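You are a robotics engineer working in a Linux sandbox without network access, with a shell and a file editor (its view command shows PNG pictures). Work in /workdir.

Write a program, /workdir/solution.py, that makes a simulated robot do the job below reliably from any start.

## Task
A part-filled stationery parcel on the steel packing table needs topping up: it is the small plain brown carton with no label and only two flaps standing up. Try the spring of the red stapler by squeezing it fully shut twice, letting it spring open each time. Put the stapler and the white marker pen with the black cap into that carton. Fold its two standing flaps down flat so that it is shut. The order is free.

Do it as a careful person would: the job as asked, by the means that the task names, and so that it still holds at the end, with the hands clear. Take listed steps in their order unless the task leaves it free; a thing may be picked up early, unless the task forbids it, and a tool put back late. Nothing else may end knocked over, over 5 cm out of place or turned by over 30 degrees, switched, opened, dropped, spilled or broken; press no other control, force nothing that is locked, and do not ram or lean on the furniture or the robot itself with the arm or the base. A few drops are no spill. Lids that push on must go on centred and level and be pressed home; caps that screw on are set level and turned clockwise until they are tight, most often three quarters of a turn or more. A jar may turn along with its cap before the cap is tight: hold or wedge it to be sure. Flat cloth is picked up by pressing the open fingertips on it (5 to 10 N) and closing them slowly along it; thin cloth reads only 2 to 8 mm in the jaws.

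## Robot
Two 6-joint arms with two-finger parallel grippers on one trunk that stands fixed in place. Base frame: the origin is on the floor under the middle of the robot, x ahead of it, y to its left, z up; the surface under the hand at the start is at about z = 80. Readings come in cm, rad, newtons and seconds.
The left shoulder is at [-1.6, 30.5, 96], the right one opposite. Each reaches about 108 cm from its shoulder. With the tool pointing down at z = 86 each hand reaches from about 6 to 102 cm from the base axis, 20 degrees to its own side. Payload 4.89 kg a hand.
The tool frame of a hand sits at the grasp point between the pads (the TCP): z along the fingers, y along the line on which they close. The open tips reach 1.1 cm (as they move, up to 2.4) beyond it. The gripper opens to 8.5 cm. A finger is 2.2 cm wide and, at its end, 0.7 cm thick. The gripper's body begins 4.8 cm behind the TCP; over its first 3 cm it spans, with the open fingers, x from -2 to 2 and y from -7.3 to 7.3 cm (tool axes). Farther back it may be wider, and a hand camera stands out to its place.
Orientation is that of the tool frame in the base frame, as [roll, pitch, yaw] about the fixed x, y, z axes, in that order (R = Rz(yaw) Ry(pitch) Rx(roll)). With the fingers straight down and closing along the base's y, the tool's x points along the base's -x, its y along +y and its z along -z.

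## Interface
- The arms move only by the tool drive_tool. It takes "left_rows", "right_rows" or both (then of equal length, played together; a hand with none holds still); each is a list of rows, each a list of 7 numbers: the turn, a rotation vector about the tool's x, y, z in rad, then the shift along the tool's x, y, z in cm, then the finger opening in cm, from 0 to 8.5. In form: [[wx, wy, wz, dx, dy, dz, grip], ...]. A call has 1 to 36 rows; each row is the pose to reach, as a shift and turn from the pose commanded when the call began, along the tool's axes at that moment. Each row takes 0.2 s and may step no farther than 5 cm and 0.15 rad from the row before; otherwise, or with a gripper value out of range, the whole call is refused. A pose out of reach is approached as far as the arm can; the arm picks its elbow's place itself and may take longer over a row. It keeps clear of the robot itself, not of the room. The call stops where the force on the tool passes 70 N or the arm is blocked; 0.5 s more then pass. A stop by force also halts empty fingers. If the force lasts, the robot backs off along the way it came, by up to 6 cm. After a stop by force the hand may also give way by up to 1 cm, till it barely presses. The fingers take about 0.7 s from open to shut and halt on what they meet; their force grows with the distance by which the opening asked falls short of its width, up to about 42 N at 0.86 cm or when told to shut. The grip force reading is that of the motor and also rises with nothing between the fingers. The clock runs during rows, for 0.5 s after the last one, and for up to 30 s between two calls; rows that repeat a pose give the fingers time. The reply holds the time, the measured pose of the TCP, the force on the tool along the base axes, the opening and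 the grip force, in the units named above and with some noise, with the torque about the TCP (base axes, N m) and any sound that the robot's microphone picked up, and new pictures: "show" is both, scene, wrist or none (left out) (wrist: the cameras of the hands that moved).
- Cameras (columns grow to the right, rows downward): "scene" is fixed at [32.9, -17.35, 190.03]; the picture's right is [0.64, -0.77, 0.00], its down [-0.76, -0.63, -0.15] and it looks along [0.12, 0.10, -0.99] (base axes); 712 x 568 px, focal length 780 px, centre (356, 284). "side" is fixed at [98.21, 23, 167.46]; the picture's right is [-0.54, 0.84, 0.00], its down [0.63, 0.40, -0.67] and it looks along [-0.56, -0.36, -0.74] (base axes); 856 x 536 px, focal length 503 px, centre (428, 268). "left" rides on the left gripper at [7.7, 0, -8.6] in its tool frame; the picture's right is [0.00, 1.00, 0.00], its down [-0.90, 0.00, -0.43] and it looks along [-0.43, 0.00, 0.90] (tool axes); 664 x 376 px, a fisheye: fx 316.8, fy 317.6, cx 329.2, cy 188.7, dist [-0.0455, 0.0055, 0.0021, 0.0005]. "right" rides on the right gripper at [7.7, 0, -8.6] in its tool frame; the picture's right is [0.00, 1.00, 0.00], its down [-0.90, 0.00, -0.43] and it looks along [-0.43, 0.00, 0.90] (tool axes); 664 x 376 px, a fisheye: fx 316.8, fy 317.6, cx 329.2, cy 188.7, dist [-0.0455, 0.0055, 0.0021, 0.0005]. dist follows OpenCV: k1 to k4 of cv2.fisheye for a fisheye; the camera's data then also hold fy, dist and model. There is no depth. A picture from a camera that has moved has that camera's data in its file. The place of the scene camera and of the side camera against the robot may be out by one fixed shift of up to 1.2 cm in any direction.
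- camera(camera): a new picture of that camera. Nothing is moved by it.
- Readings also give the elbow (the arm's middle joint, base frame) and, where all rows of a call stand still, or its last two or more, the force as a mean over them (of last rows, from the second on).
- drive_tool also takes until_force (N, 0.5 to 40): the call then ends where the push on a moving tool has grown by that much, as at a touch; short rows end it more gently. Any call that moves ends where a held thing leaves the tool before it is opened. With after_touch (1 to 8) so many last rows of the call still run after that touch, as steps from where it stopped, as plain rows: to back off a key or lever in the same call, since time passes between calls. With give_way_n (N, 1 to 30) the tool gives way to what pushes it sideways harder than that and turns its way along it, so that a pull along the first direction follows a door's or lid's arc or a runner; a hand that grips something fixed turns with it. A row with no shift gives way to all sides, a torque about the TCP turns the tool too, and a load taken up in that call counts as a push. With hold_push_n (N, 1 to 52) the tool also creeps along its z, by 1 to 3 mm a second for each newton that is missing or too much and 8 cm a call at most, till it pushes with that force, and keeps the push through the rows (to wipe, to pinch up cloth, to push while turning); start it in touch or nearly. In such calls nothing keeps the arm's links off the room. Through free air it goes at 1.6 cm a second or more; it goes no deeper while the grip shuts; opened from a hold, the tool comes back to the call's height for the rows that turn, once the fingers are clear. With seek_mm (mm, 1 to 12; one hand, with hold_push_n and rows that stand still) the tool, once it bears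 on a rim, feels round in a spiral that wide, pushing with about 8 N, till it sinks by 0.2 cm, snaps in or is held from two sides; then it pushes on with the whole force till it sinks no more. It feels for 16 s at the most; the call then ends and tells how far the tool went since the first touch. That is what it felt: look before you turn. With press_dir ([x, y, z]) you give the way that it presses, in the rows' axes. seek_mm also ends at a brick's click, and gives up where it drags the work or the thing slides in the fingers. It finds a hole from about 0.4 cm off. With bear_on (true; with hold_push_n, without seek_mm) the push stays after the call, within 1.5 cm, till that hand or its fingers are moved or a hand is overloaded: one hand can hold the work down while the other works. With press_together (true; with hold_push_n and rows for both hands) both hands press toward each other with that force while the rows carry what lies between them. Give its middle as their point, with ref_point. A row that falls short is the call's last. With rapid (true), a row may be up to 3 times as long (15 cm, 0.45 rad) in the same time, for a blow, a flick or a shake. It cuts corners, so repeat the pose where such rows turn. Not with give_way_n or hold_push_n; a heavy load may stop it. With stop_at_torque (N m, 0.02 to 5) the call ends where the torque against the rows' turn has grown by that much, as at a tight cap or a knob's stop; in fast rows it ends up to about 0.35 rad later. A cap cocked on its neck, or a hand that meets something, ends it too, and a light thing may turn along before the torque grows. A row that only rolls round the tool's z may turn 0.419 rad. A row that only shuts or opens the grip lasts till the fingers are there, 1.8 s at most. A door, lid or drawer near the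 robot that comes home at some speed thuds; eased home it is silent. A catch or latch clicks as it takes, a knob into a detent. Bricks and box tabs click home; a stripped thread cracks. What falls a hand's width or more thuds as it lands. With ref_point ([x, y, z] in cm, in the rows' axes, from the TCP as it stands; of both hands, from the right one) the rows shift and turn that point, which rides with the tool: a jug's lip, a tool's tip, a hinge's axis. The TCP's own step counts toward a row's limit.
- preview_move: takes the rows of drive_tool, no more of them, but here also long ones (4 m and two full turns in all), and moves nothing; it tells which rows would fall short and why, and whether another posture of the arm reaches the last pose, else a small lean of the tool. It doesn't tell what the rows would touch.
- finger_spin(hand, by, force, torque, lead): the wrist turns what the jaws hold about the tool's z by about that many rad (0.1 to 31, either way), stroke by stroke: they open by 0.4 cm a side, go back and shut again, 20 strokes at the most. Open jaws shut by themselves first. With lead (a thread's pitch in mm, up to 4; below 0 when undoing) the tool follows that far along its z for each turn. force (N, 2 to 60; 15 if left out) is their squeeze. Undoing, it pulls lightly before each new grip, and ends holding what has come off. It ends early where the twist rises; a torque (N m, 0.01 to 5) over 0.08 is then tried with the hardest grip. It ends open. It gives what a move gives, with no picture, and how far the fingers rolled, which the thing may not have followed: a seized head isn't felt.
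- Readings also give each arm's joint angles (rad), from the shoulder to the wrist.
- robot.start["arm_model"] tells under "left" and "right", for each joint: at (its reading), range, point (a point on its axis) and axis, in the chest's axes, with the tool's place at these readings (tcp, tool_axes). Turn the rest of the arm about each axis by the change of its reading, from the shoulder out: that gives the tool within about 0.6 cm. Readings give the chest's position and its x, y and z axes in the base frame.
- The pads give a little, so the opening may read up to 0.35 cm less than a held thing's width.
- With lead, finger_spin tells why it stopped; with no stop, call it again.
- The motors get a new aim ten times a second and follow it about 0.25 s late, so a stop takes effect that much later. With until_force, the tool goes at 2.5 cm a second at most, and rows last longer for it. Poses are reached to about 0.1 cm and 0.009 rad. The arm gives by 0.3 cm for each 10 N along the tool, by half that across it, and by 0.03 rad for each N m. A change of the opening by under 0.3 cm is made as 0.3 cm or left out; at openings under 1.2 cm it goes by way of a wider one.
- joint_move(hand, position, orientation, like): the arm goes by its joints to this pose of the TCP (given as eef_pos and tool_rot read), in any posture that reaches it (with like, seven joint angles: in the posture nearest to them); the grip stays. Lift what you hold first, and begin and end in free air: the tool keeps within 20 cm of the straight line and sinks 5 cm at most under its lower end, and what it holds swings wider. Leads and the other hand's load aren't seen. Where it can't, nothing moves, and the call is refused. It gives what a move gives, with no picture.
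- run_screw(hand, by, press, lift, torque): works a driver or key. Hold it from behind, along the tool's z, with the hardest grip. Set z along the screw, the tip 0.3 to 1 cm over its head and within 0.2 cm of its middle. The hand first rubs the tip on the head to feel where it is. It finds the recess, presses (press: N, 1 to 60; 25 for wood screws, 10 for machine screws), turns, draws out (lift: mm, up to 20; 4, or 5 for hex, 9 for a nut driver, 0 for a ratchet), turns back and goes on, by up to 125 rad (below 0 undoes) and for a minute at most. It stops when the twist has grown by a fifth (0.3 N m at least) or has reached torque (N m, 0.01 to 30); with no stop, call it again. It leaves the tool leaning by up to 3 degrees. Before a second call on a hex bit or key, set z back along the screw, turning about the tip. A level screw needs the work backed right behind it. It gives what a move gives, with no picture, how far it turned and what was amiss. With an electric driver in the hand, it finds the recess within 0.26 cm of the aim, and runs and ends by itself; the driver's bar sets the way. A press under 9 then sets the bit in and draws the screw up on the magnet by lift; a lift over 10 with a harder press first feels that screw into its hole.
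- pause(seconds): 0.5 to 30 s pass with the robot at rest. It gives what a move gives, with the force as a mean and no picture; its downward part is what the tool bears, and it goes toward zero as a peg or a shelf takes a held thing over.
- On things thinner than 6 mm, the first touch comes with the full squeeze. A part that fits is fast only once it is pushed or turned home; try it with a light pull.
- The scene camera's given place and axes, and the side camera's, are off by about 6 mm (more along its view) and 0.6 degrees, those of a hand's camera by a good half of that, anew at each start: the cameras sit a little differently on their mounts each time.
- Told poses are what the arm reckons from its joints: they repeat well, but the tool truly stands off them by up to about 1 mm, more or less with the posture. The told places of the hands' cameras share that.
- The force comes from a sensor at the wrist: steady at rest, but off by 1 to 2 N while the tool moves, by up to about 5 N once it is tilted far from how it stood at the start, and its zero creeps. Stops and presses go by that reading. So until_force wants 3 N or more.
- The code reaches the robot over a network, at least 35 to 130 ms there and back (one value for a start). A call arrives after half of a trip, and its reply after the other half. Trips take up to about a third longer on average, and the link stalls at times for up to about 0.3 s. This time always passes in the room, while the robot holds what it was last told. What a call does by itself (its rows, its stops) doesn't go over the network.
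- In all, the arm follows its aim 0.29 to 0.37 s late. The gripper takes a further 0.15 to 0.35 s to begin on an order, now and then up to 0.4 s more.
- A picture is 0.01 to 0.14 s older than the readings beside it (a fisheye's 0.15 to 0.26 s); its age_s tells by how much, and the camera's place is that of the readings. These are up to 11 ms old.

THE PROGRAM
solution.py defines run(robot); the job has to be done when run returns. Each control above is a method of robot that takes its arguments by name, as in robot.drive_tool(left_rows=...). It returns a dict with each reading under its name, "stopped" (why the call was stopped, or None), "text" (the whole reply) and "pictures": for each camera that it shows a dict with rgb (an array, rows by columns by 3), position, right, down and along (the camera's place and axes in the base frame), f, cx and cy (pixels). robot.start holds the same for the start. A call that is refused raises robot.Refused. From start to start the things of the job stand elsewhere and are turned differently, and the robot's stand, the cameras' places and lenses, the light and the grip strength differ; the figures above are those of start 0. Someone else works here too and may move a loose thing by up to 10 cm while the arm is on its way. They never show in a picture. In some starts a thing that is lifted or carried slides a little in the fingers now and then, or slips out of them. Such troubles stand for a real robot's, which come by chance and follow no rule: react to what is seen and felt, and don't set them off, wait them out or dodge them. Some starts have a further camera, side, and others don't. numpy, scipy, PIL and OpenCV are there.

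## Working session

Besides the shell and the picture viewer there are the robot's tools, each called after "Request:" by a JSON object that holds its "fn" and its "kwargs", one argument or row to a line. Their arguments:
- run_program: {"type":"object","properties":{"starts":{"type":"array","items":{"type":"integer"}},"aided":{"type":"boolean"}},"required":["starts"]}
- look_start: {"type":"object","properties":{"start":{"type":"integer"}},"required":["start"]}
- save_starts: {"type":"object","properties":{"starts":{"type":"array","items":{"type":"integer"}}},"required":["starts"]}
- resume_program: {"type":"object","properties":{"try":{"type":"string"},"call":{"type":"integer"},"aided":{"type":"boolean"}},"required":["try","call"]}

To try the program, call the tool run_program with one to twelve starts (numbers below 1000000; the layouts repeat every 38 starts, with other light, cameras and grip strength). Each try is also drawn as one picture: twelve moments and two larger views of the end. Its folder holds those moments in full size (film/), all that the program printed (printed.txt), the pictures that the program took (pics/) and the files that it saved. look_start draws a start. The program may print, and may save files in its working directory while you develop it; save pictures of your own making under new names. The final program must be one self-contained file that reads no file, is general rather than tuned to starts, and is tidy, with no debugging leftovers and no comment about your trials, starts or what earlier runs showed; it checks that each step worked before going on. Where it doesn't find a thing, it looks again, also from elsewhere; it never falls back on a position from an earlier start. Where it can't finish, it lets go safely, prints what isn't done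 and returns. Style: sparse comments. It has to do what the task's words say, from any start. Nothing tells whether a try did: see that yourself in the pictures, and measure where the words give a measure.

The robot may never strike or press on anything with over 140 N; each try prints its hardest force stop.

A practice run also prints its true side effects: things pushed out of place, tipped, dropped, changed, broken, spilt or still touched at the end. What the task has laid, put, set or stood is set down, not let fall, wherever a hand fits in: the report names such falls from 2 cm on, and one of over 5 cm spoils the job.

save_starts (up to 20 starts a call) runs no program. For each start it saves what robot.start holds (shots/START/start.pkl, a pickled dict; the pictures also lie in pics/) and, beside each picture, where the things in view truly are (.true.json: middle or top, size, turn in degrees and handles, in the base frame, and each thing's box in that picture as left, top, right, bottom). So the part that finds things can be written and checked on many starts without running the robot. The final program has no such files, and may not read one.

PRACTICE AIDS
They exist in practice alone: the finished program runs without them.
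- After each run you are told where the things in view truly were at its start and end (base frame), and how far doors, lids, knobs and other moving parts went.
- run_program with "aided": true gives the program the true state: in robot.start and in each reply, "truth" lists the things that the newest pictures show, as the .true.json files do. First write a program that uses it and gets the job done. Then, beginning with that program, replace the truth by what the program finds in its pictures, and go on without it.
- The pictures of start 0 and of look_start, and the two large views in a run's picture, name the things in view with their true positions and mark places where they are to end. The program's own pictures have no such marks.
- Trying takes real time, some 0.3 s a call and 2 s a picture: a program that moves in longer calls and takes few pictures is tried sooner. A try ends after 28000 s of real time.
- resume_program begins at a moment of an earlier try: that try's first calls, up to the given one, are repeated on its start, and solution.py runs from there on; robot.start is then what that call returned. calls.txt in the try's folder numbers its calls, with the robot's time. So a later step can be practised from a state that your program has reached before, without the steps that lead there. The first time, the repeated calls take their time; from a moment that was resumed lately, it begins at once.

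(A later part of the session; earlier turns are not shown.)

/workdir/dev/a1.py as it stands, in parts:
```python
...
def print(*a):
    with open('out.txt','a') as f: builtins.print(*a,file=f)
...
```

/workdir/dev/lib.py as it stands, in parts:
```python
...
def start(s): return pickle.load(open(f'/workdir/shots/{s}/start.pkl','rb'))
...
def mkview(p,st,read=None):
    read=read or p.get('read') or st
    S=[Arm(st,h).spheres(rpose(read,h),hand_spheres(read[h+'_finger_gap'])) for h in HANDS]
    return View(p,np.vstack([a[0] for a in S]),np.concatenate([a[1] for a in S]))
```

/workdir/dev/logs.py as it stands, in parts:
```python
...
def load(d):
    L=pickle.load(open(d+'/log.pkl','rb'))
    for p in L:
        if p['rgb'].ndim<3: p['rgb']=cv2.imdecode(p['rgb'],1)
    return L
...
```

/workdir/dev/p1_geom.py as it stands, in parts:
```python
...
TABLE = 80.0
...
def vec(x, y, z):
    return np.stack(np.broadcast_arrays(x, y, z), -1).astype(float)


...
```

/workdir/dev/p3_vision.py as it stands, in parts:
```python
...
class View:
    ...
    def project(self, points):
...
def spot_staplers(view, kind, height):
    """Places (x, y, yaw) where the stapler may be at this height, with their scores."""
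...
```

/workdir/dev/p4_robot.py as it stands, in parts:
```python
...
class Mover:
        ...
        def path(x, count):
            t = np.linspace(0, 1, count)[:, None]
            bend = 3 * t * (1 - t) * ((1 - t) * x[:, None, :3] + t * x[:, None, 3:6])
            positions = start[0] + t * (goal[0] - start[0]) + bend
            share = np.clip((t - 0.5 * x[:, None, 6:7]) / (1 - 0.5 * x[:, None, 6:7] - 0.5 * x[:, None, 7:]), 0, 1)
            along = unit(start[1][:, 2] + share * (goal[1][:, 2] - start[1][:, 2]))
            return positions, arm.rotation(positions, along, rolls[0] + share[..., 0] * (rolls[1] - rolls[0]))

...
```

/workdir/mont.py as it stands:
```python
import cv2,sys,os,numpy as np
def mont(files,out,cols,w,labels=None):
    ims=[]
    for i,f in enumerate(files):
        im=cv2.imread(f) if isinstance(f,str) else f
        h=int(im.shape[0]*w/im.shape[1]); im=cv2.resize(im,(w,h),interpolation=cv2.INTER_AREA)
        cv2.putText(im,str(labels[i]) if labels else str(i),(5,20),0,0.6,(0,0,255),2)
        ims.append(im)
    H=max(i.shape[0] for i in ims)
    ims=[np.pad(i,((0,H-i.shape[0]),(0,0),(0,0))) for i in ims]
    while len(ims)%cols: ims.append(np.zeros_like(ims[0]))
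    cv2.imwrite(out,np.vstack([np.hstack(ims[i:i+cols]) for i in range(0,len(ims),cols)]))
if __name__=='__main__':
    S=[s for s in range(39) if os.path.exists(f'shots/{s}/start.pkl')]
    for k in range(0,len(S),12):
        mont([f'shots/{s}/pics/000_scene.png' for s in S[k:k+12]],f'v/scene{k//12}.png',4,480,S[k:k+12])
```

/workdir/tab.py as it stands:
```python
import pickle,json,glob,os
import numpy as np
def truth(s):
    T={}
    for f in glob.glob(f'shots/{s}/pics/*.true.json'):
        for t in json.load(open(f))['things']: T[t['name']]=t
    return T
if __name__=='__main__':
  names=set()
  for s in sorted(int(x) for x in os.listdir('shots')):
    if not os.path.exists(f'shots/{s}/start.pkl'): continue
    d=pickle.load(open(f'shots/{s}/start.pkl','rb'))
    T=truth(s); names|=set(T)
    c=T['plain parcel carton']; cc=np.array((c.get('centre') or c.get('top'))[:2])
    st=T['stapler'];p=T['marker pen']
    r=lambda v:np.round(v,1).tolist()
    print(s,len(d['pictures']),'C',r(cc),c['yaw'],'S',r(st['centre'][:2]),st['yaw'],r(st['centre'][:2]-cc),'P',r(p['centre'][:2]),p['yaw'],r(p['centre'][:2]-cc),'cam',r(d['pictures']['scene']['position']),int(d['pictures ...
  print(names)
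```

Request:
{"fn": "run_program", "kwargs": {
  "starts": [116,117,118,119,121,122,123,124,125,129,130,131]
}}

```text
start 116: the program ran to its end; ended at 316 s after 116 calls; force stops 0; side effects: none; picture: runs/021_start116/film.png
truly, at the start (base frame, cm): stapler arm middle [41.3, 30.3, 84.1], turned to -0.0 degrees (shut 0.0, open 9.0); stapler middle [41.2, 30.2, 81.6], turned 27.0 degrees; plain parcel carton top [55.7, -14.6, 80.6], turned -86.0 degrees; marker pen middle [64.6, 27.8, 80.9], turned 54.0 degrees; plain parcel carton front flap middle [46.2, -15.3, 104.8], turned to 1.7 degrees (shut 90.0, open -10.0); plain parcel carton back flap middle [65.0, -13.9, 104.8], turned to 3.4 degrees (shut 90.0, open -10.0); plain parcel carton right flap middle [56.4, -23.1, 95.6], turned to 168.0 degrees (shut 90.0, open -10.0); plain parcel carton left flap middle [55.0, -6.1, 95.6], turned to 168.0 degrees (shut 90.0, open -10.0); plain parcel carton middle [55.7, -14.6, 90.1], turned -86.0 degrees; long parcel carton left flap middle [53.2, -53.1, 104.9], turned to 1.4 degrees (shut 90.0, open -10.0); brown tape roll middle [55.7, -14.6, 83.1], turned -90.0 degrees
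truly, at the end (base frame, cm): stapler arm middle [57.3, -15.2, 89.7], turned to -0.0 degrees (shut 0.0, open 9.0); stapler middle [57.2, -15.3, 87.2], turned 43.0 degrees; marker pen middle [53.2, -13.4, 86.6], turned -135.0 degrees; plain parcel carton front flap middle [51.0, -15.0, 99.9], turned to 90.1 degrees (shut 90.0, open -10.0); plain parcel carton back flap middle [60.4, -14.2, 99.9], turned to 90.0 degrees (shut 90.0, open -10.0); long parcel carton front flap middle [42.8, -62.7, 104.7], turned to -10.0 degrees (shut 90.0, open -10.0); long parcel carton left flap middle [53.2, -53.1, 104.9], turned to 1.4 degrees (shut 90.0, open -10.0); long parcel carton right flap middle [54.6, -70.6, 104.9], turned to 0.0 degrees (shut 90.0, open -10.0); long parcel carton back flap middle [64.7, -60.9, 104.8], turned to -7.0 degrees (shut 90.0, open -10.0); long parcel carton middle [53.9, -61.8, 90.1], turned -85.0 degrees
truly, parts that move: stapler arm turns from 0 (shut) to 9 (open) degrees: -0 at the start, -0 to 9 on the way, -0 at the end; plain parcel carton front flap turns from 90 (shut) to -10 (open) degrees: 1.7 at the start, 1.7 to 90.1 on the way, 90.1 at the end; plain parcel carton back flap turns from 90 (shut) to -10 (open) degrees: 3.4 at the start, 3.4 to 90.1 on the way, 90 at the end; plain parcel carton right flap turns from 90 (shut) to -10 (open) degrees: 168 at the start, 168 to 168.1 on the way, 168.1 at the end; plain parcel carton left flap turns from 90 (shut) to -10 (open) degrees: 168 at the start, 168 to 168.1 on the way, 168.1 at the end; long parcel carton left flap turns from 90 (shut) to -10 (open) degrees: 1.4 at the start, 1.4 to 1.4 on the way, 1.4 at the end; long parcel carton front flap turns from 90 (shut) to -10 (open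) degrees: -10 at the start, -10 to -10 on the way, -10 at the end; long parcel carton right flap turns from 90 (shut) to -10 (open) degrees: 0 at the start, 0 to 0 on the way, 0 at the end
Done.

start 117: the program ran to its end; ended at 298 s after 102 calls; force stops 0; side effects: none; picture: runs/021_start117/film.png
truly, at the start (base frame, cm): stapler arm middle [41.0, -1.8, 84.1], turned to -0.0 degrees (shut 0.0, open 9.0); stapler middle [41.0, -1.7, 81.6], turned -74.0 degrees; plain parcel carton top [50.7, -22.7, 80.6], turned -86.0 degrees; marker pen middle [56.2, 16.0, 80.9], turned 22.0 degrees; plain parcel carton front flap middle [41.2, -23.4, 104.8], turned to 1.7 degrees (shut 90.0, open -10.0); plain parcel carton back flap middle [60.0, -22.0, 104.8], turned to 3.4 degrees (shut 90.0, open -10.0); long parcel carton left flap middle [48.2, -61.2, 104.9], turned to 1.4 degrees (shut 90.0, open -10.0); plain parcel carton right flap middle [51.4, -31.2, 95.6], turned to 168.0 degrees (shut 90.0, open -10.0); plain parcel carton left flap middle [50.0, -14.2, 95.6], turned to 168.0 degrees (shut 90.0, open -10.0); long parcel carton front flap middle [37.8, -70.8, 104.7], turned to -10.0 degrees (shut 90.0, open -10.0); long parcel carton back flap middle [59.7, -69.0, 104.8], turned to -7.0 degrees (shut 90.0, open -10.0); long parcel carton right flap middle [49.6, -78.7, 104.9], turned to 0.0 degrees (shut 90.0, open -10.0); plain parcel carton middle [50.7, -22.7, 90.1], turned -86.0 degrees
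truly, at the end (base frame, cm): stapler arm middle [52.4, -22.0, 89.7], turned to -0.0 degrees (shut 0.0, open 9.0); stapler middle [52.3, -21.9, 87.2], turned -36.0 degrees; marker pen middle [48.7, -24.2, 86.5], turned 144.0 degrees; plain parcel carton front flap middle [46.0, -23.1, 99.9], turned to 90.1 degrees (shut 90.0, open -10.0); plain parcel carton back flap middle [55.4, -22.3, 99.9], turned to 90.0 degrees (shut 90.0, open -10.0); long parcel carton front flap middle [37.8, -70.8, 104.7], turned to -10.0 degrees (shut 90.0, open -10.0); long parcel carton left flap middle [48.2, -61.2, 104.9], turned to 1.4 degrees (shut 90.0, open -10.0); long parcel carton right flap middle [49.6, -78.7, 104.9], turned to 0.0 degrees (shut 90.0, open -10.0); long parcel carton back flap middle [59.7, -69.0, 104.8], turned to -7.0 degrees (shut 90.0, open -10.0); long parcel carton middle [48.9, -69.9, 90.1], turned -85.0 degrees
truly, parts that move: stapler arm turns from 0 (shut) to 9 (open) degrees: -0 at the start, -0 to 9 on the way, -0 at the end; plain parcel carton front flap turns from 90 (shut) to -10 (open) degrees: 1.7 at the start, 1.7 to 90.1 on the way, 90.1 at the end; plain parcel carton back flap turns from 90 (shut) to -10 (open) degrees: 3.4 at the start, 3.4 to 90.1 on the way, 90 at the end; long parcel carton left flap turns from 90 (shut) to -10 (open) degrees: 1.4 at the start, 1.4 to 1.4 on the way, 1.4 at the end; plain parcel carton right flap turns from 90 (shut) to -10 (open) degrees: 168 at the start, 168 to 168.1 on the way, 168.1 at the end; plain parcel carton left flap turns from 90 (shut) to -10 (open) degrees: 168 at the start, 168 to 168.1 on the way, 168.1 at the end; long parcel carton front flap turns from 90 (shut) to -10 (open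) degrees: -10 at the start, -10 to -10 on the way, -10 at the end; long parcel carton back flap turns from 90 (shut) to -10 (open) degrees: -7 at the start, -7 to -7 on the way, -7 at the end
Done.

start 118: the program ran to its end; ended at 288 s after 106 calls; force stops 0; side effects: none; picture: runs/021_start118/film.png
truly, at the start (base frame, cm): stapler arm middle [45.6, 2.4, 84.1], turned to -0.0 degrees (shut 0.0, open 9.0); stapler middle [45.7, 2.3, 81.6], turned 113.0 degrees; plain parcel carton top [50.7, -36.9, 80.6], turned -86.0 degrees; marker pen middle [58.7, -18.2, 80.9], turned -25.0 degrees; plain parcel carton front flap middle [41.2, -37.6, 104.8], turned to 1.7 degrees (shut 90.0, open -10.0); plain parcel carton back flap middle [60.0, -36.2, 104.8], turned to 3.4 degrees (shut 90.0, open -10.0); long parcel carton left flap middle [48.2, -75.4, 104.9], turned to 1.4 degrees (shut 90.0, open -10.0); plain parcel carton right flap middle [51.3, -45.4, 95.6], turned to 168.0 degrees (shut 90.0, open -10.0); long parcel carton back flap middle [59.7, -83.2, 104.8], turned to -7.0 degrees (shut 90.0, open -10.0); long parcel carton front flap middle [37.8, -85.0, 104.7], turned to -10.0 degrees (shut 90.0, open -10.0); custard puff case front flap middle [80.2, -68.7, 109.4], turned to 99.0 degrees (shut 90.0, open -10.0); plain parcel carton left flap middle [50.0, -28.4, 95.6], turned to 168.0 degrees (shut 90.0, open -10.0); plain parcel carton middle [50.7, -36.9, 90.1], turned -86.0 degrees; long parcel carton right flap middle [49.6, -92.9, 104.9], turned to 0.0 degrees (shut 90.0, open -10.0); brown tape roll middle [50.7, -36.9, 83.1], turned -90.0 degrees
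truly, at the end (base frame, cm): stapler arm middle [49.5, -36.2, 89.7], turned to -0.0 degrees (shut 0.0, open 9.0); stapler middle [49.4, -36.2, 87.2], turned 43.0 degrees; marker pen middle [52.8, -38.4, 86.5], turned -134.0 degrees; plain parcel carton front flap middle [46.0, -37.3, 99.9], turned to 90.1 degrees (shut 90.0, open -10.0); plain parcel carton back flap middle [55.4, -36.5, 99.9], turned to 90.0 degrees (shut 90.0, open -10.0); long parcel carton left flap middle [48.2, -75.4, 104.9], turned to 1.4 degrees (shut 90.0, open -10.0); long parcel carton front flap middle [37.8, -85.0, 104.7], turned to -10.0 degrees (shut 90.0, open -10.0); plain parcel carton right flap middle [51.3, -45.5, 95.6], turned to 168.1 degrees (shut 90.0, open -10.0); long parcel carton back flap middle [59.7, -83.2, 104.8], turned to -7.0 degrees (shut 90.0, open -10.0); long parcel carton right flap middle [49.6, -92.9, 104.9], turned to 0.0 degrees (shut 90.0, open -10.0)
truly, parts that move: stapler arm turns from 0 (shut) to 9 (open) degrees: -0 at the start, -0 to 9 on the way, -0 at the end; plain parcel carton front flap turns from 90 (shut) to -10 (open) degrees: 1.7 at the start, 1.7 to 90.1 on the way, 90.1 at the end; plain parcel carton back flap turns from 90 (shut) to -10 (open) degrees: 3.4 at the start, 3.4 to 90.1 on the way, 90 at the end; long parcel carton left flap turns from 90 (shut) to -10 (open) degrees: 1.4 at the start, 1.4 to 1.4 on the way, 1.4 at the end; plain parcel carton right flap turns from 90 (shut) to -10 (open) degrees: 168 at the start, 168 to 168.1 on the way, 168.1 at the end; long parcel carton back flap turns from 90 (shut) to -10 (open) degrees: -7 at the start, -7 to -7 on the way, -7 at the end; long parcel carton front flap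 turns from 90 (shut) to -10 (open) degrees: -10 at the start, -10 to -10 on the way, -10 at the end; custard puff case front flap turns from 90 (shut) to -10 (open) degrees: 99 at the start, 99 to 99 on the way, 99 at the end
Done.

start 119: the program ran to its end; ended at 170 s after 70 calls; force stops 0; side effects: none; picture: runs/021_start119/film.png
truly, at the start (base frame, cm): stapler arm middle [51.1, 12.4, 84.1], turned to -0.0 degrees (shut 0.0, open 9.0); stapler middle [51.0, 12.5, 81.6], turned -20.0 degrees; plain parcel carton top [50.7, -14.6, 80.6], turned -86.0 degrees; marker pen middle [67.5, 15.3, 80.9], turned 99.0 degrees; plain parcel carton front flap middle [41.2, -15.3, 104.8], turned to 1.7 degrees (shut 90.0, open -10.0); plain parcel carton back flap middle [60.0, -13.9, 104.8], turned to 3.4 degrees (shut 90.0, open -10.0); plain parcel carton left flap middle [50.0, -6.1, 95.6], turned to 168.0 degrees (shut 90.0, open -10.0); plain parcel carton right flap middle [51.4, -23.1, 95.6], turned to 168.0 degrees (shut 90.0, open -10.0)
truly, at the end (base frame, cm): stapler arm middle [51.1, 12.4, 84.1], turned to -0.0 degrees (shut 0.0, open 9.0); stapler middle [51.0, 12.5, 81.6], turned -20.0 degrees; plain parcel carton top [50.7, -14.6, 80.6], turned -86.0 degrees; marker pen middle [67.5, 15.3, 80.9], turned 99.0 degrees; plain parcel carton front flap middle [41.2, -15.3, 104.8], turned to 1.7 degrees (shut 90.0, open -10.0); plain parcel carton back flap middle [60.0, -13.9, 104.8], turned to 3.4 degrees (shut 90.0, open -10.0); long parcel carton front flap middle [37.8, -62.7, 104.7], turned to -10.0 degrees (shut 90.0, open -10.0); long parcel carton left flap middle [48.2, -53.1, 104.9], turned to 1.4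 degrees (shut 90.0, open -10.0); long parcel carton right flap middle [49.6, -70.6, 104.9], turned to 0.0 degrees (shut 90.0, open -10.0); long parcel carton back flap middle [59.7, -60.9, 104.8], turned to -7.0 degrees (shut 90.0, open -10.0); long parcel carton middle [48.9, -61.8, 90.1], turned -85.0 degrees
truly, parts that move: stapler arm turns from 0 (shut) to 9 (open) degrees: -0 at the start, -0 to -0 on the way, -0 at the end; plain parcel carton front flap turns from 90 (shut) to -10 (open) degrees: 1.7 at the start, 1.7 to 1.7 on the way, 1.7 at the end; plain parcel carton back flap turns from 90 (shut) to -10 (open) degrees: 3.4 at the start, 3.4 to 3.4 on the way, 3.4 at the end; plain parcel carton left flap turns from 90 (shut) to -10 (open) degrees: 168 at the start, 168 to 168 on the way, 168 at the end; plain parcel carton right flap turns from 90 (shut) to -10 (open) degrees: 168 at the start, 168 to 168 on the way, 168 at the end; long parcel carton front flap turns from 90 (shut) to -10 (open) degrees: -10 at the start, -10 to -10 on the way, -10 at the end; long parcel carton left flap turns from 90 (shut) to -10 (open) degrees: 1.4 at the start, 1.4 to 1.4 on the way, 1.4 at the end; long parcel carton right flap turns from 90 (shut) to -10 (open) degrees: 0 at the start, 0 to 0 on the way, 0 at the end
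Trouble: the stapler was not found
Not done: squeeze the stapler twice, pack the marker, pack the stapler, fold the flaps shut

start 121: the program ran to its end; ended at 330 s after 117 calls; force stops 0; side effects: none; picture: runs/021_start121/film.png
truly, at the start (base frame, cm): stapler arm middle [52.1, -5.5, 84.1], turned to -0.0 degrees (shut 0.0, open 9.0); stapler middle [52.0, -5.4, 81.6], turned -38.0 degrees; plain parcel carton top [55.7, -34.5, 80.6], turned -86.0 degrees; marker pen middle [64.1, -0.2, 80.9], turned 111.0 degrees; plain parcel carton front flap middle [46.2, -35.2, 104.8], turned to 1.7 degrees (shut 90.0, open -10.0); plain parcel carton back flap middle [65.0, -33.8, 104.8], turned to 3.4 degrees (shut 90.0, open -10.0); plain parcel carton right flap middle [56.3, -43.0, 95.6], turned to 168.0 degrees (shut 90.0, open -10.0); plain parcel carton left flap middle [55.0, -26.0, 95.6], turned to 168.0 degrees (shut 90.0, open -10.0); long parcel carton left flap middle [53.2, -73.0, 104.9], turned to 1.4 degrees (shut 90.0, open -10.0)
truly, at the end (base frame, cm): stapler arm middle [54.2, -34.8, 89.7], turned to -0.0 degrees (shut 0.0, open 9.0); stapler middle [54.3, -34.7, 87.2], turned -126.0 degrees; marker pen middle [58.4, -36.2, 86.6], turned 46.0 degrees; plain parcel carton front flap middle [51.0, -34.9, 99.9], turned to 90.1 degrees (shut 90.0, open -10.0); plain parcel carton back flap middle [60.4, -34.1, 99.9], turned to 90.0 degrees (shut 90.0, open -10.0); long parcel carton left flap middle [53.2, -73.0, 104.9], turned to 1.4 degrees (shut 90.0, open -10.0); long parcel carton front flap middle [42.8, -82.6, 104.7], turned to -10.0 degrees (shut 90.0, open -10.0); plain parcel carton right flap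 middle [56.4, -43.1, 95.6], turned to 168.1 degrees (shut 90.0, open -10.0); long parcel carton right flap middle [54.6, -90.5, 104.9], turned to 0.0 degrees (shut 90.0, open -10.0); long parcel carton back flap middle [64.7, -80.8, 104.8], turned to -7.0 degrees (shut 90.0, open -10.0)
truly, parts that move: stapler arm turns from 0 (shut) to 9 (open) degrees: -0 at the start, -0 to 9 on the way, -0 at the end; plain parcel carton front flap turns from 90 (shut) to -10 (open) degrees: 1.7 at the start, 1.7 to 90.1 on the way, 90.1 at the end; plain parcel carton back flap turns from 90 (shut) to -10 (open) degrees: 3.4 at the start, 3.4 to 90.1 on the way, 90 at the end; plain parcel carton right flap turns from 90 (shut) to -10 (open) degrees: 168 at the start, 168 to 168.1 on the way, 168.1 at the end; plain parcel carton left flap turns from 90 (shut) to -10 (open) degrees: 168 at the start, 168 to 168.1 on the way, 168.1 at the end; long parcel carton left flap turns from 90 (shut) to -10 (open) degrees: 1.4 at the start, 1.4 to 1.4 on the way, 1.4 at the end; long parcel carton front flap turns from 90 (shut) to -10 (open) degrees: -10 at the start, -10 to -10 on the way, -10 at the end; long parcel carton right flap turns from 90 (shut) to -10 (open) degrees: 0 at the start, 0 to 0 on the way, 0 at the end
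Done.

start 122: the program ran to its end; ended at 278 s after 95 calls; force stops 0; side effects: none; picture: runs/021_start122/film.png
truly, at the start (base frame, cm): stapler arm middle [35.1, 29.9, 84.1], turned to -0.0 degrees (shut 0.0, open 9.0); stapler middle [35.0, 29.9, 81.6], turned -13.0 degrees; plain parcel carton top [45.7, -1.9, 80.6], turned -86.0 degrees; marker pen middle [55.6, 26.0, 80.9], turned 19.0 degrees; plain parcel carton front flap middle [36.2, -2.6, 104.8], turned to 1.7 degrees (shut 90.0, open -10.0); plain parcel carton back flap middle [55.0, -1.2, 104.8], turned to 3.4 degrees (shut 90.0, open -10.0); plain parcel carton right flap middle [46.4, -10.4, 95.6], turned to 168.0 degrees (shut 90.0, open -10.0); plain parcel carton left flap middle [45.0, 6.6, 95.6], turned to 168.0 degrees (shut 90.0, open -10.0); plain parcel carton middle [45.7, -1.9, 90.1], turned -86.0 degrees; long parcel carton left flap middle [43.2, -40.4, 104.9], turned to 1.4 degrees (shut 90.0, open -10.0); rice cracker case front flap middle [78.0, -0.6, 106.8], turned to 97.2 degrees (shut 90.0, open -10.0); brown tape roll middle [45.7, -1.9, 83.1], turned -90.0 degrees
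truly, at the end (base frame, cm): stapler arm middle [47.5, -2.5, 89.7], turned to -0.0 degrees (shut 0.0, open 9.0); stapler middle [47.7, -2.4, 87.2], turned -137.0 degrees; marker pen middle [43.3, -0.6, 86.6], turned -134.0 degrees; plain parcel carton front flap middle [41.0, -2.3, 99.9], turned to 90.1 degrees (shut 90.0, open -10.0); plain parcel carton back flap middle [50.4, -1.5, 99.9], turned to 90.0 degrees (shut 90.0, open -10.0); long parcel carton front flap middle [32.8, -50.0, 104.7], turned to -10.0 degrees (shut 90.0, open -10.0); long parcel carton right flap middle [44.6, -57.9, 104.9], turned to 0.0 degrees (shut 90.0, open -10.0); long parcel carton left flap middle [43.2, -40.4, 104.9], turned to 1.4 degrees (shut 90.0, open -10.0); long parcel carton back flap middle [54.7, -48.2, 104.8], turned to -7.0 degrees (shut 90.0, open -10.0); long parcel carton middle [43.9, -49.1, 90.1], turned -85.0 degrees
truly, parts that move: stapler arm turns from 0 (shut) to 9 (open) degrees: -0 at the start, -0 to 9 on the way, -0 at the end; plain parcel carton front flap turns from 90 (shut) to -10 (open) degrees: 1.7 at the start, 1.7 to 90.1 on the way, 90.1 at the end; plain parcel carton back flap turns from 90 (shut) to -10 (open) degrees: 3.4 at the start, 3.4 to 90 on the way, 90 at the end; plain parcel carton right flap turns from 90 (shut) to -10 (open) degrees: 168 at the start, 168 to 168.1 on the way, 168.1 at the end; plain parcel carton left flap turns from 90 (shut) to -10 (open) degrees: 168 at the start, 168 to 168.1 on the way, 168.1 at the end; long parcel carton left flap turns from 90 (shut) to -10 (open) degrees: 1.4 at the start, 1.4 to 1.4 on the way, 1.4 at the end; rice cracker case front flap turns from 90 (shut) to -10 (open) degrees: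 97.2 at the start, 97.2 to 97.2 on the way, 97.2 at the end; long parcel carton front flap turns from 90 (shut) to -10 (open) degrees: -10 at the start, -10 to -10 on the way, -10 at the end
Done.

start 123: the program ran to its end; ended at 304 s after 110 calls; force stops 0; side effects: none; picture: runs/021_start123/film.png
truly, at the start (base frame, cm): stapler arm middle [42.9, 9.0, 84.1], turned to -0.0 degrees (shut 0.0, open 9.0); stapler middle [42.9, 8.9, 81.6], turned 91.0 degrees; plain parcel carton top [50.7, -12.6, 80.6], turned -86.0 degrees; marker pen middle [52.0, 28.2, 80.9], turned -80.0 degrees; plain parcel carton front flap middle [41.2, -13.3, 104.8], turned to 1.7 degrees (shut 90.0, open -10.0); plain parcel carton back flap middle [60.0, -11.9, 104.8], turned to 3.4 degrees (shut 90.0, open -10.0); plain parcel carton right flap middle [51.4, -21.1, 95.6], turned to 168.0 degrees (shut 90.0, open -10.0); plain parcel carton left flap middle [50.0, -4.1, 95.6], turned to 168.0 degrees (shut 90.0, open -10.0)
truly, at the end (base frame, cm): stapler arm middle [52.2, -13.3, 89.7], turned to -0.0 degrees (shut 0.0, open 9.0); stapler middle [52.1, -13.4, 87.2], turned 43.0 degrees; marker pen middle [48.4, -11.6, 86.4], turned 45.0 degrees; plain parcel carton front flap middle [46.0, -13.0, 99.9], turned to 90.1 degrees (shut 90.0, open -10.0); plain parcel carton back flap middle [55.4, -12.2, 99.9], turned to 90.0 degrees (shut 90.0, open -10.0); long parcel carton front flap middle [37.8, -60.7, 104.7], turned to -10.0 degrees (shut 90.0, open -10.0); long parcel carton left flap middle [48.2, -51.1, 104.9], turned to 1.4 degrees (shut 90.0, open -10.0); long parcel carton right flap middle [49.6, -68.6, 104.9], turned to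 0.0 degrees (shut 90.0, open -10.0); long parcel carton back flap middle [59.7, -58.9, 104.8], turned to -7.0 degrees (shut 90.0, open -10.0); long parcel carton middle [48.9, -59.8, 90.1], turned -85.0 degrees
truly, parts that move: stapler arm turns from 0 (shut) to 9 (open) degrees: -0 at the start, -0 to 9 on the way, -0 at the end; plain parcel carton front flap turns from 90 (shut) to -10 (open) degrees: 1.7 at the start, 1.7 to 90.1 on the way, 90.1 at the end; plain parcel carton back flap turns from 90 (shut) to -10 (open) degrees: 3.4 at the start, 3.4 to 90.1 on the way, 90 at the end; plain parcel carton right flap turns from 90 (shut) to -10 (open) degrees: 168 at the start, 168 to 168.1 on the way, 168.1 at the end; plain parcel carton left flap turns from 90 (shut) to -10 (open) degrees: 168 at the start, 168 to 168.1 on the way, 168.1 at the end; long parcel carton front flap turns from 90 (shut) to -10 (open) degrees: -10 at the start, -10 to -10 on the way, -10 at the end; long parcel carton left flap turns from 90 (shut) to -10 (open) degrees: 1.4 at the start, 1.4 to 1.4 on the way, 1.4 at the end; long parcel carton right flap turns from 90 (shut) to -10 (open) degrees: 0 at the start, 0 to 0 on the way, 0 at the end
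Done.

start 124: the program ran to its end; ended at 274 s after 100 calls; force stops 0; side effects: none; picture: runs/021_start124/film.png
truly, at the start (base frame, cm): stapler arm middle [45.9, 14.5, 84.1], turned to -0.0 degrees (shut 0.0, open 9.0); stapler middle [46.0, 14.4, 81.6], turned 145.0 degrees; plain parcel carton top [54.5, -17.9, 80.6], turned -86.0 degrees; marker pen middle [61.2, 13.4, 80.9], turned 64.0 degrees; plain parcel carton front flap middle [45.0, -18.6, 104.8], turned to 1.7 degrees (shut 90.0, open -10.0); plain parcel carton back flap middle [63.8, -17.2, 104.8], turned to 3.4 degrees (shut 90.0, open -10.0); plain parcel carton left flap middle [53.8, -9.4, 95.6], turned to 168.0 degrees (shut 90.0, open -10.0); plain parcel carton right flap middle [55.2, -26.4, 95.6], turned to 168.0 degrees (shut 90.0, open -10.0); rice cracker case front flap middle [83.0, -0.6, 106.8], turned to 97.2 degrees (shut 90.0, open -10.0)
truly, at the end (base frame, cm): stapler arm middle [55.8, -18.6, 89.7], turned to -0.0 degrees (shut 0.0, open 9.0); stapler middle [55.9, -18.5, 87.2], turned -137.0 degrees; marker pen middle [52.4, -16.1, 86.5], turned -135.0 degrees; plain parcel carton front flap middle [49.8, -18.3, 99.9], turned to 90.1 degrees (shut 90.0, open -10.0); plain parcel carton back flap middle [59.2, -17.5, 99.9], turned to 90.0 degrees (shut 90.0, open -10.0); long parcel carton front flap middle [41.6, -66.0, 104.7], turned to -10.0 degrees (shut 90.0, open -10.0); long parcel carton left flap middle [52.0, -56.4, 104.9], turned to 1.4 degrees (shut 90.0, open -10.0); long parcel carton right flap middle [53.4, -73.9, 104.9], turned to 0.0 degrees (shut 90.0, open -10.0); long parcel carton back flap middle [63.5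, -64.2, 104.8], turned to -7.0 degrees (shut 90.0, open -10.0); long parcel carton middle [52.7, -65.1, 90.1], turned -85.0 degrees
truly, parts that move: stapler arm turns from 0 (shut) to 9 (open) degrees: -0 at the start, -0 to 9 on the way, -0 at the end; plain parcel carton front flap turns from 90 (shut) to -10 (open) degrees: 1.7 at the start, 1.7 to 90.1 on the way, 90.1 at the end; plain parcel carton back flap turns from 90 (shut) to -10 (open) degrees: 3.4 at the start, 3.4 to 90.1 on the way, 90 at the end; plain parcel carton left flap turns from 90 (shut) to -10 (open) degrees: 168 at the start, 168 to 168.1 on the way, 168.1 at the end; plain parcel carton right flap turns from 90 (shut) to -10 (open) degrees: 168 at the start, 168 to 168.1 on the way, 168.1 at the end; rice cracker case front flap turns from 90 (shut) to -10 (open) degrees: 97.2 at the start, 97.2 to 97.2 on the way, 97.2 at the end; long parcel carton front flap turns from 90 (shut) to -10 (open) degrees: -10 at the start, -10 to -10 on the way, -10 at the end; long parcel carton left flap turns from 90 (shut) to -10 (open) degrees: 1.4 at the start, 1.4 to 1.4 on the way, 1.4 at the end
Done.

start 125: the program ran to its end; ended at 264 s after 98 calls; force stops 0; side effects: none; picture: runs/021_start125/film.png
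truly, at the start (base frame, cm): stapler arm middle [60.8, 22.1, 84.1], turned to -0.0 degrees (shut 0.0, open 9.0); stapler middle [60.8, 22.0, 81.6], turned 110.0 degrees; plain parcel carton top [50.7, -0.4, 80.6], turned -86.0 degrees; marker pen middle [66.8, 38.5, 80.9], turned -143.0 degrees; plain parcel carton front flap middle [41.2, -1.1, 104.8], turned to 1.7 degrees (shut 90.0, open -10.0); plain parcel carton back flap middle [60.0, 0.3, 104.8], turned to 3.4 degrees (shut 90.0, open -10.0); plain parcel carton right flap middle [51.4, -8.9, 95.6], turned to 168.0 degrees (shut 90.0, open -10.0); long parcel carton left flap middle [48.2, -38.9, 104.9], turned to 1.4 degrees (shut 90.0, open -10.0); plain parcel carton left flap middle [50.0, 8.1, 95.6], turned to 168.0 degrees (shut 90.0, open -10.0)
truly, at the end (base frame, cm): stapler arm middle [49.9, -0.9, 89.7], turned to -0.0 degrees (shut 0.0, open 9.0); stapler middle [50.0, -0.9, 87.2], turned 152.0 degrees; marker pen middle [52.1, 2.0, 86.5], turned 152.0 degrees; plain parcel carton front flap middle [46.0, -0.8, 99.9], turned to 90.0 degrees (shut 90.0, open -10.0); plain parcel carton back flap middle [55.4, 0.0, 99.9], turned to 90.0 degrees (shut 90.0, open -10.0); long parcel carton front flap middle [37.8, -48.5, 104.7], turned to -10.0 degrees (shut 90.0, open -10.0); long parcel carton right flap middle [49.6, -56.4, 104.9], turned to 0.0 degrees (shut 90.0, open -10.0); long parcel carton left flap middle [48.2, -38.9, 104.9], turned to 1.4 degrees (shut 90.0, open -10.0); long parcel carton back flap middle [59.7, -46.7, 104.8], turned to -7.0 degrees (shut 90.0, open -10.0); long parcel carton middle [48.9, -47.6, 90.1], turned -85.0 degrees
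truly, parts that move: stapler arm turns from 0 (shut) to 9 (open) degrees: -0 at the start, -0 to 9 on the way, -0 at the end; plain parcel carton front flap turns from 90 (shut) to -10 (open) degrees: 1.7 at the start, 1.7 to 90.1 on the way, 90 at the end; plain parcel carton back flap turns from 90 (shut) to -10 (open) degrees: 3.4 at the start, 3.4 to 90 on the way, 90 at the end; plain parcel carton right flap turns from 90 (shut) to -10 (open) degrees: 168 at the start, 168 to 168.1 on the way, 168.1 at the end; long parcel carton left flap turns from 90 (shut) to -10 (open) degrees: 1.4 at the start, 1.4 to 1.4 on the way, 1.4 at the end; plain parcel carton left flap turns from 90 (shut) to -10 (open) degrees: 168 at the start, 168 to 168.1 on the way, 168.1 at the end; long parcel carton front flap turns from 90 (shut) to -10 (open) degrees: -10 at the start, -10 to -10 on the way, -10 at the end; long parcel carton right flap turns from 90 (shut) to -10 (open) degrees: 0 at the start, 0 to 0 on the way, 0 at the end
Done.

start 129: the program ran to its end; ended at 272 s after 100 calls; force stops 0; side effects: none; picture: runs/021_start129/film.png
truly, at the start (base frame, cm): stapler arm middle [44.8, 26.7, 84.1], turned to -0.0 degrees (shut 0.0, open 9.0); stapler middle [44.7, 26.6, 81.6], turned 71.0 degrees; plain parcel carton top [50.7, -9.8, 80.6], turned -86.0 degrees; marker pen middle [60.1, 13.0, 80.9], turned 34.0 degrees; plain parcel carton front flap middle [41.2, -10.5, 104.8], turned to 1.7 degrees (shut 90.0, open -10.0); plain parcel carton back flap middle [60.0, -9.1, 104.8], turned to 3.4 degrees (shut 90.0, open -10.0); long parcel carton left flap middle [48.2, -48.3, 104.9], turned to 1.4 degrees (shut 90.0, open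 -10.0); plain parcel carton right flap middle [51.4, -18.3, 95.6], turned to 168.0 degrees (shut 90.0, open -10.0); long parcel carton back flap middle [59.7, -56.1, 104.8], turned to -7.0 degrees (shut 90.0, open -10.0); long parcel carton front flap middle [37.8, -57.9, 104.7], turned to -10.0 degrees (shut 90.0, open -10.0); plain parcel carton left flap middle [50.0, -1.3, 95.6], turned to 168.0 degrees (shut 90.0, open -10.0); plain parcel carton middle [50.7, -9.8, 90.1], turned -86.0 degrees; long parcel carton right flap middle [49.6, -65.8, 104.9], turned to 0.0 degrees (shut 90.0, open -10.0); brown tape roll middle [50.7, -9.8, 83.1], turned -90.0 degrees
truly, at the end (base frame, cm): stapler arm middle [52.5, -9.9, 89.7], turned to -0.0 degrees (shut 0.0, open 9.0); stapler middle [52.4, -10.0, 87.2], turned 46.0 degrees; marker pen middle [48.3, -8.5, 86.6], turned -131.0 degrees; plain parcel carton front flap middle [46.0, -10.2, 99.9], turned to 90.1 degrees (shut 90.0, open -10.0); plain parcel carton back flap middle [55.4, -9.4, 99.9], turned to 90.0 degrees (shut 90.0, open -10.0); long parcel carton front flap middle [37.8, -57.9, 104.7], turned to -10.0 degrees (shut 90.0, open -10.0); long parcel carton right flap middle [49.6, -65.8, 104.9], turned to 0.0 degrees (shut 90.0, open -10.0); long parcel carton left flap middle [48.2, -48.3, 104.9], turned to 1.4 degrees (shut 90.0, open -10.0); long parcel carton back flap middle [59.7, -56.1, 104.8], turned to -7.0 degrees (shut 90.0, open -10.0); long parcel carton middle [48.9, -57.0, 90.1], turned -85.0 degrees
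truly, parts that move: stapler arm turns from 0 (shut) to 9 (open) degrees: -0 at the start, -0 to 9 on the way, -0 at the end; plain parcel carton front flap turns from 90 (shut) to -10 (open) degrees: 1.7 at the start, 1.7 to 90.1 on the way, 90.1 at the end; plain parcel carton back flap turns from 90 (shut) to -10 (open) degrees: 3.4 at the start, 3.4 to 90.1 on the way, 90 at the end; long parcel carton left flap turns from 90 (shut) to -10 (open) degrees: 1.4 at the start, 1.4 to 1.4 on the way, 1.4 at the end; plain parcel carton right flap turns from 90 (shut) to -10 (open) degrees: 168 at the start, 168 to 168.1 on the way, 168.1 at the end; long parcel carton back flap turns from 90 (shut) to -10 (open) degrees: -7 at the start, -7 to -7 on the way, -7 at the end; long parcel carton front flap turns from 90 (shut) to -10 (open) degrees: -10 at the start, -10 to -10 on the way, -10 at the end; plain parcel carton left flap turns from 90 (shut) to -10 (open) degrees: 168 at the start, 168 to 168.1 on the way, 168.1 at the end
Done.

start 130: the program ran to its end; ended at 349 s after 126 calls; force stops 0; side effects: none; picture: runs/021_start130/film.png
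truly, at the start (base frame, cm): stapler arm middle [55.4, -9.9, 84.1], turned to -0.0 degrees (shut 0.0, open 9.0); stapler middle [55.5, -9.8, 81.6], turned -153.0 degrees; plain parcel carton top [55.7, -38.6, 80.6], turned -86.0 degrees; marker pen middle [61.2, 8.1, 80.9], turned -104.0 degrees; plain parcel carton front flap middle [46.2, -39.3, 104.8], turned to 1.7 degrees (shut 90.0, open -10.0); plain parcel carton back flap middle [65.0, -37.9, 104.8], turned to 3.4 degrees (shut 90.0, open -10.0); plain parcel carton right flap middle [56.3, -47.1, 95.6], turned to 168.0 degrees (shut 90.0, open -10.0); plain parcel carton left flap middle [55.0, -30.1, 95.6], turned to 168.0 degrees (shut 90.0, open -10.0); plain parcel carton middle [55.7, -38.6, 90.1], turned -86.0 degrees; long parcel carton left flap middle [53.2, -77.1, 104.9], turned to 1.4 degrees (shut 90.0, open -10.0); brown tape roll middle [55.7, -38.6, 83.1], turned -90.0 degrees
truly, at the end (base frame, cm): stapler arm middle [56.6, -38.9, 89.7], turned to -0.0 degrees (shut 0.0, open 9.0); stapler middle [56.7, -38.9, 87.2], turned 149.0 degrees; marker pen middle [53.2, -41.1, 86.6], turned -30.0 degrees; plain parcel carton front flap middle [51.0, -39.0, 99.9], turned to 90.1 degrees (shut 90.0, open -10.0); plain parcel carton back flap middle [60.4, -38.3, 99.9], turned to 90.0 degrees (shut 90.0, open -10.0); long parcel carton left flap middle [53.2, -77.1, 104.9], turned to 1.4 degrees (shut 90.0, open -10.0); long parcel carton front flap middle [42.8, -86.7, 104.7], turned to -10.0 degrees (shut 90.0, open -10.0); plain parcel carton right flap middle [56.4, -47.2, 95.6], turned to 168.1 degrees (shut 90.0, open -10.0)
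truly, parts that move: stapler arm turns from 0 (shut) to 9 (open) degrees: -0 at the start, -0 to 9 on the way, -0 at the end; plain parcel carton front flap turns from 90 (shut) to -10 (open) degrees: 1.7 at the start, 1.7 to 90.1 on the way, 90.1 at the end; plain parcel carton back flap turns from 90 (shut) to -10 (open) degrees: 3.4 at the start, 3.4 to 90.1 on the way, 90 at the end; plain parcel carton right flap turns from 90 (shut) to -10 (open) degrees: 168 at the start, 168 to 168.1 on the way, 168.1 at the end; plain parcel carton left flap turns from 90 (shut) to -10 (open) degrees: 168 at the start, 168 to 168.1 on the way, 168.1 at the end; long parcel carton left flap turns from 90 (shut) to -10 (open) degrees: 1.4 at the start, 1.4 to 1.4 on the way, 1.4 at the end; long parcel carton front flap turns from 90 (shut) to -10 (open) degrees: -10 at the start, -10 to -10 on the way, -10 at the end; rice cracker case front flap turns from 90 (shut) to -10 (open) degrees: 97.2 at the start, 97.2 to 97.2 on the way, 97.2 at the end
Done.

start 131: the program ran to its end; ended at 288 s after 103 calls; force stops 0; side effects: none; picture: runs/021_start131/film.png
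truly, at the start (base frame, cm): stapler arm middle [50.7, 36.1, 84.1], turned to -0.0 degrees (shut 0.0, open 9.0); stapler middle [50.8, 36.2, 81.6], turned -134.0 degrees; plain parcel carton top [55.7, -0.5, 80.6], turned -86.0 degrees; marker pen middle [54.3, 48.8, 80.9], turned 9.0 degrees; plain parcel carton front flap middle [46.2, -1.2, 104.8], turned to 1.7 degrees (shut 90.0, open -10.0); plain parcel carton back flap middle [65.0, 0.2, 104.8], turned to 3.4 degrees (shut 90.0, open -10.0); plain parcel carton right flap middle [56.4, -9.0, 95.6], turned to 168.0 degrees (shut 90.0, open -10.0); long parcel carton left flap middle [53.2, -38.9, 104.9], turned to 1.4 degrees (shut 90.0, open -10.0); plain parcel carton left flap middle [55.0, 8.0, 95.6], turned to 168.0 degrees (shut 90.0, open -10.0); long parcel carton front flap middle [42.8, -48.5, 104.7], turned to -10.0 degrees (shut 90.0, open -10.0); plain parcel carton middle [55.7, -0.5, 90.1], turned -86.0 degrees
truly, at the end (base frame, cm): stapler arm middle [57.1, -1.2, 89.7], turned to -0.0 degrees (shut 0.0, open 9.0); stapler middle [57.2, -1.1, 87.2], turned -138.0 degrees; marker pen middle [53.1, 1.3, 86.6], turned -134.0 degrees; plain parcel carton front flap middle [51.0, -0.9, 99.9], turned to 90.1 degrees (shut 90.0, open -10.0); plain parcel carton back flap middle [60.4, -0.1, 99.9], turned to 90.0 degrees (shut 90.0, open -10.0); long parcel carton front flap middle [42.8, -48.5, 104.7], turned to -10.0 degrees (shut 90.0, open -10.0); long parcel carton right flap middle [54.6, -56.4, 104.9], turned to 0.0 degrees (shut 90.0, open -10.0); long parcel carton left flap middle [53.2, -38.9, 104.9], turned to 1.4 degrees (shut 90.0, open -10.0); long parcel carton back flap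 middle [64.7, -46.7, 104.8], turned to -7.0 degrees (shut 90.0, open -10.0)
truly, parts that move: stapler arm turns from 0 (shut) to 9 (open) degrees: -0 at the start, -0 to 9 on the way, -0 at the end; plain parcel carton front flap turns from 90 (shut) to -10 (open) degrees: 1.7 at the start, 1.7 to 90.1 on the way, 90.1 at the end; plain parcel carton back flap turns from 90 (shut) to -10 (open) degrees: 3.4 at the start, 3.4 to 90 on the way, 90 at the end; plain parcel carton right flap turns from 90 (shut) to -10 (open) degrees: 168 at the start, 168 to 168.1 on the way, 168.1 at the end; long parcel carton left flap turns from 90 (shut) to -10 (open) degrees: 1.4 at the start, 1.4 to 1.4 on the way, 1.4 at the end; plain parcel carton left flap turns from 90 (shut) to -10 (open) degrees: 168 at the start, 168 to 168.1 on the way, 168.1 at the end; long parcel carton front flap turns from 90 (shut) to -10 (open) degrees: -10 at the start, -10 to -10 on the way, -10 at the end; long parcel carton right flap turns from 90 (shut) to -10 (open) degrees: 0 at the start, 0 to 0 on the way, 0 at the end
Done.
```

```bash
cd /workdir; cut -c1-170 runs/021_start119/out.txt | grep -A200 "find stapler" | grep -v "^ *< " | head -60; cat dev/logs.py; cat dev/lib.py | head -60; ls runs/021_start119/pics | head -40
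```

```text
> find stapler t=74
 > confirm stapler [49.5  11.23  2.79] t=74
  pic 10 left [48.41, 8.42, 124.04]
  pic 11 left [50.61, 14.09, 124.0]
 > confirm stapler [49.31 11.19  2.79] t=86
  pic 12 left [50.37, 13.98, 124.01]
  pic 13 left [48.23, 8.35, 124.01]
 pic 14 scene 
 pic 15 side 
 > confirm stapler [49.48 11.24  2.79] t=100
  pic 16 left [48.49, 8.45, 124.16]
  pic 17 left [50.51, 14.11, 123.96]
 > confirm stapler [49.32 11.18  2.79] t=113
  pic 18 left [50.41, 14.0, 124.06]
  pic 19 left [48.24, 8.39, 123.96]
 pic 20 left [44.99, 25.0, 125.1]
 pic 21 right [44.96, -25.01, 125.0]
 > confirm stapler [51.01 12.75  2.77] t=133
  pic 22 left [51.9, 15.65, 124.07]
  pic 23 left [50.02, 9.88, 124.08]
 pic 24 left [35.97, -4.89, 125.09]
 pic 25 left [40.17, 51.99, 124.85]
 pic 26 right [40.01, -52.05, 125.03]
> withdraw  t=167
END carton [ 50.74 -14.44   0.08] [-0.02 -0.02] {'left': array([ 0.89, -0.17, -0.08]), 'right': array([0.24, 0.14, 0.07])} cpu 15
import pickle,cv2,glob,sys
sys.path.insert(0,'/workdir')
from mont import mont
def load(d):
    L=pickle.load(open(d+'/log.pkl','rb'))
    for p in L:
        if p['rgb'].ndim<3: p['rgb']=cv2.imdecode(p['rgb'],1)
    return L
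if __name__=='__main__':
    L=load(sys.argv[1]); tags=sys.argv[2:]
    L=[p for p in L if (p['tag'] in tags if tags else p['cam'] in('left','right'))]
    mont([p['rgb'][...,::-1].copy() for p in L],'v/a.png',4,480,[f"{i} {p['tag']} {p['cam']}" for i,p in enumerate(L)])
import sys,pickle
sys.path.insert(0,'/workdir'); sys.path.insert(0,'/workdir/dev')
import os
for _f in ('p1_geom','p2_things','p3_vision','p4_robot','p5_job'):
    if os.path.exists(f'/workdir/dev/{_f}.py'): exec(compile(open(f'/workdir/dev/{_f}.py').read(),f'/workdir/dev/{_f}.py','exec'))
np.set_printoptions(precision=2, suppress=True, linewidth=160)
from logs import load
from mont import mont
from tab import truth
def start(s): return pickle.load(open(f'/workdir/shots/{s}/start.pkl','rb'))
def tcarton(T):
    f,b=T['plain parcel carton front flap'],T['plain parcel carton back flap']
    c=(np.array(f['pivot'])+b['pivot'])/2; d=np.array(b['pivot'])-f['pivot']
    return Carton(c[0],c[1],np.arctan2(d[1],d[0]),np.radians([f['now'],b['now']]))
def rpose(r,hand): return np.array(r[hand+'_eef_pos']),Rotation.from_euler('xyz',r[hand+'_tool_rot']).as_matrix()
def tstapler(T):
    t=T['stapler']; a=T['stapler arm']; y=unit(a['axis']); return np.r_[t['centre'][:2],np.arctan2(y[1],y[0])-np.pi/2]
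def tpen(T):
    t=T['marker pen']; return np.r_[t['centre'][:2],np.radians(t['yaw'])]
def tc(T):
    c=tcarton(T); return np.r_[c.pose[0][:2],c.yaw]
def wrap(a,p=2*np.pi): return (a+p/2)%p-p/2
RUNS=[f'runs/006_start{s}' for s in (1,4,7,11,13,16,19,23,26,30,36,37)]+['runs/005_start0']
STARTS=[i for i in range(39) if i!=6]
def mkview(p,st,read=None):
    read=read or p.get('read') or st
    S=[Arm(st,h).spheres(rpose(read,h),hand_spheres(read[h+'_finger_gap'])) for h in HANDS]
    return View(p,np.vstack([a[0] for a in S]),np.concatenate([a[1] for a in S]))
000_left.json
000_left.png
000_right.json
000_right.png
000_scene.json
000_scene.png
000_side.json
000_side.png
004_scene.json
004_scene.png
005_side.json
005_side.png
009_right.json
009_right.png
013_right.json
013_right.png
019_left.json
019_left.png
023_left.json
023_left.png
026_left.json
026_left.png
030_left.json
030_left.png
032_left.json
032_left.png
036_left.json
036_left.png
039_left.json
039_left.png
043_left.json
043_left.png
045_left.json
045_left.png
049_left.json
049_left.png
052_scene.json
052_scene.png
053_side.json
053_side.png
```

```bash
cd /workdir; cat > /tmp/a.py <<'EOF'
import sys; sys.path.insert(0,'/workdir/dev')
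from lib import *
L=load('runs/021_start119'); st=start(5)
ims=[]
for i in (10,11,20):
    p=L[i]; v=mkview(p,st)
    c=v.project(vec(51,12.5,83)); x,y=int(c[0]),int(c[1])
    im=p['rgb']; r=np.clip(v.red*400,0,255).astype(np.uint8)
    print(i,c,[(cv2.contourArea(k)) for k in cv2.findContours(cv2.morphologyEx((v.red > 0.22).astype(np.uint8), cv2.MORPH_OPEN, np.ones((3, 3))), cv2.RETR_EXTERNAL, cv2.CHAIN_APPROX_NONE)[0]], spot_staplers(v,Stapler,TABLE), im[y,x], v.red[y,x])
    ims+= [im[...,::-1].copy(), np.dstack([r,r,r])]
mont(ims,'v/a.png',2,560,['']*6)
EOF
python3 /tmp/a.py
```

```text
10 [325.24 125.36] [18.0, 6.0, 10.0] [] [255 231 215] 0.03392601
11 [334.7  105.44] [36.0, 278.0, 155.5] [(array([124.02,   1.93,   3.05]), 0.7214527125683639), (array([50.61, 14.39,  2.52]), 0.421558087555845)] [254 206 192] 0.13923931
20 [257.65 137.57] [6.0, 14.5, 20.0, 30.5, 46.5] [] [255 227 212] 0.049592018
```

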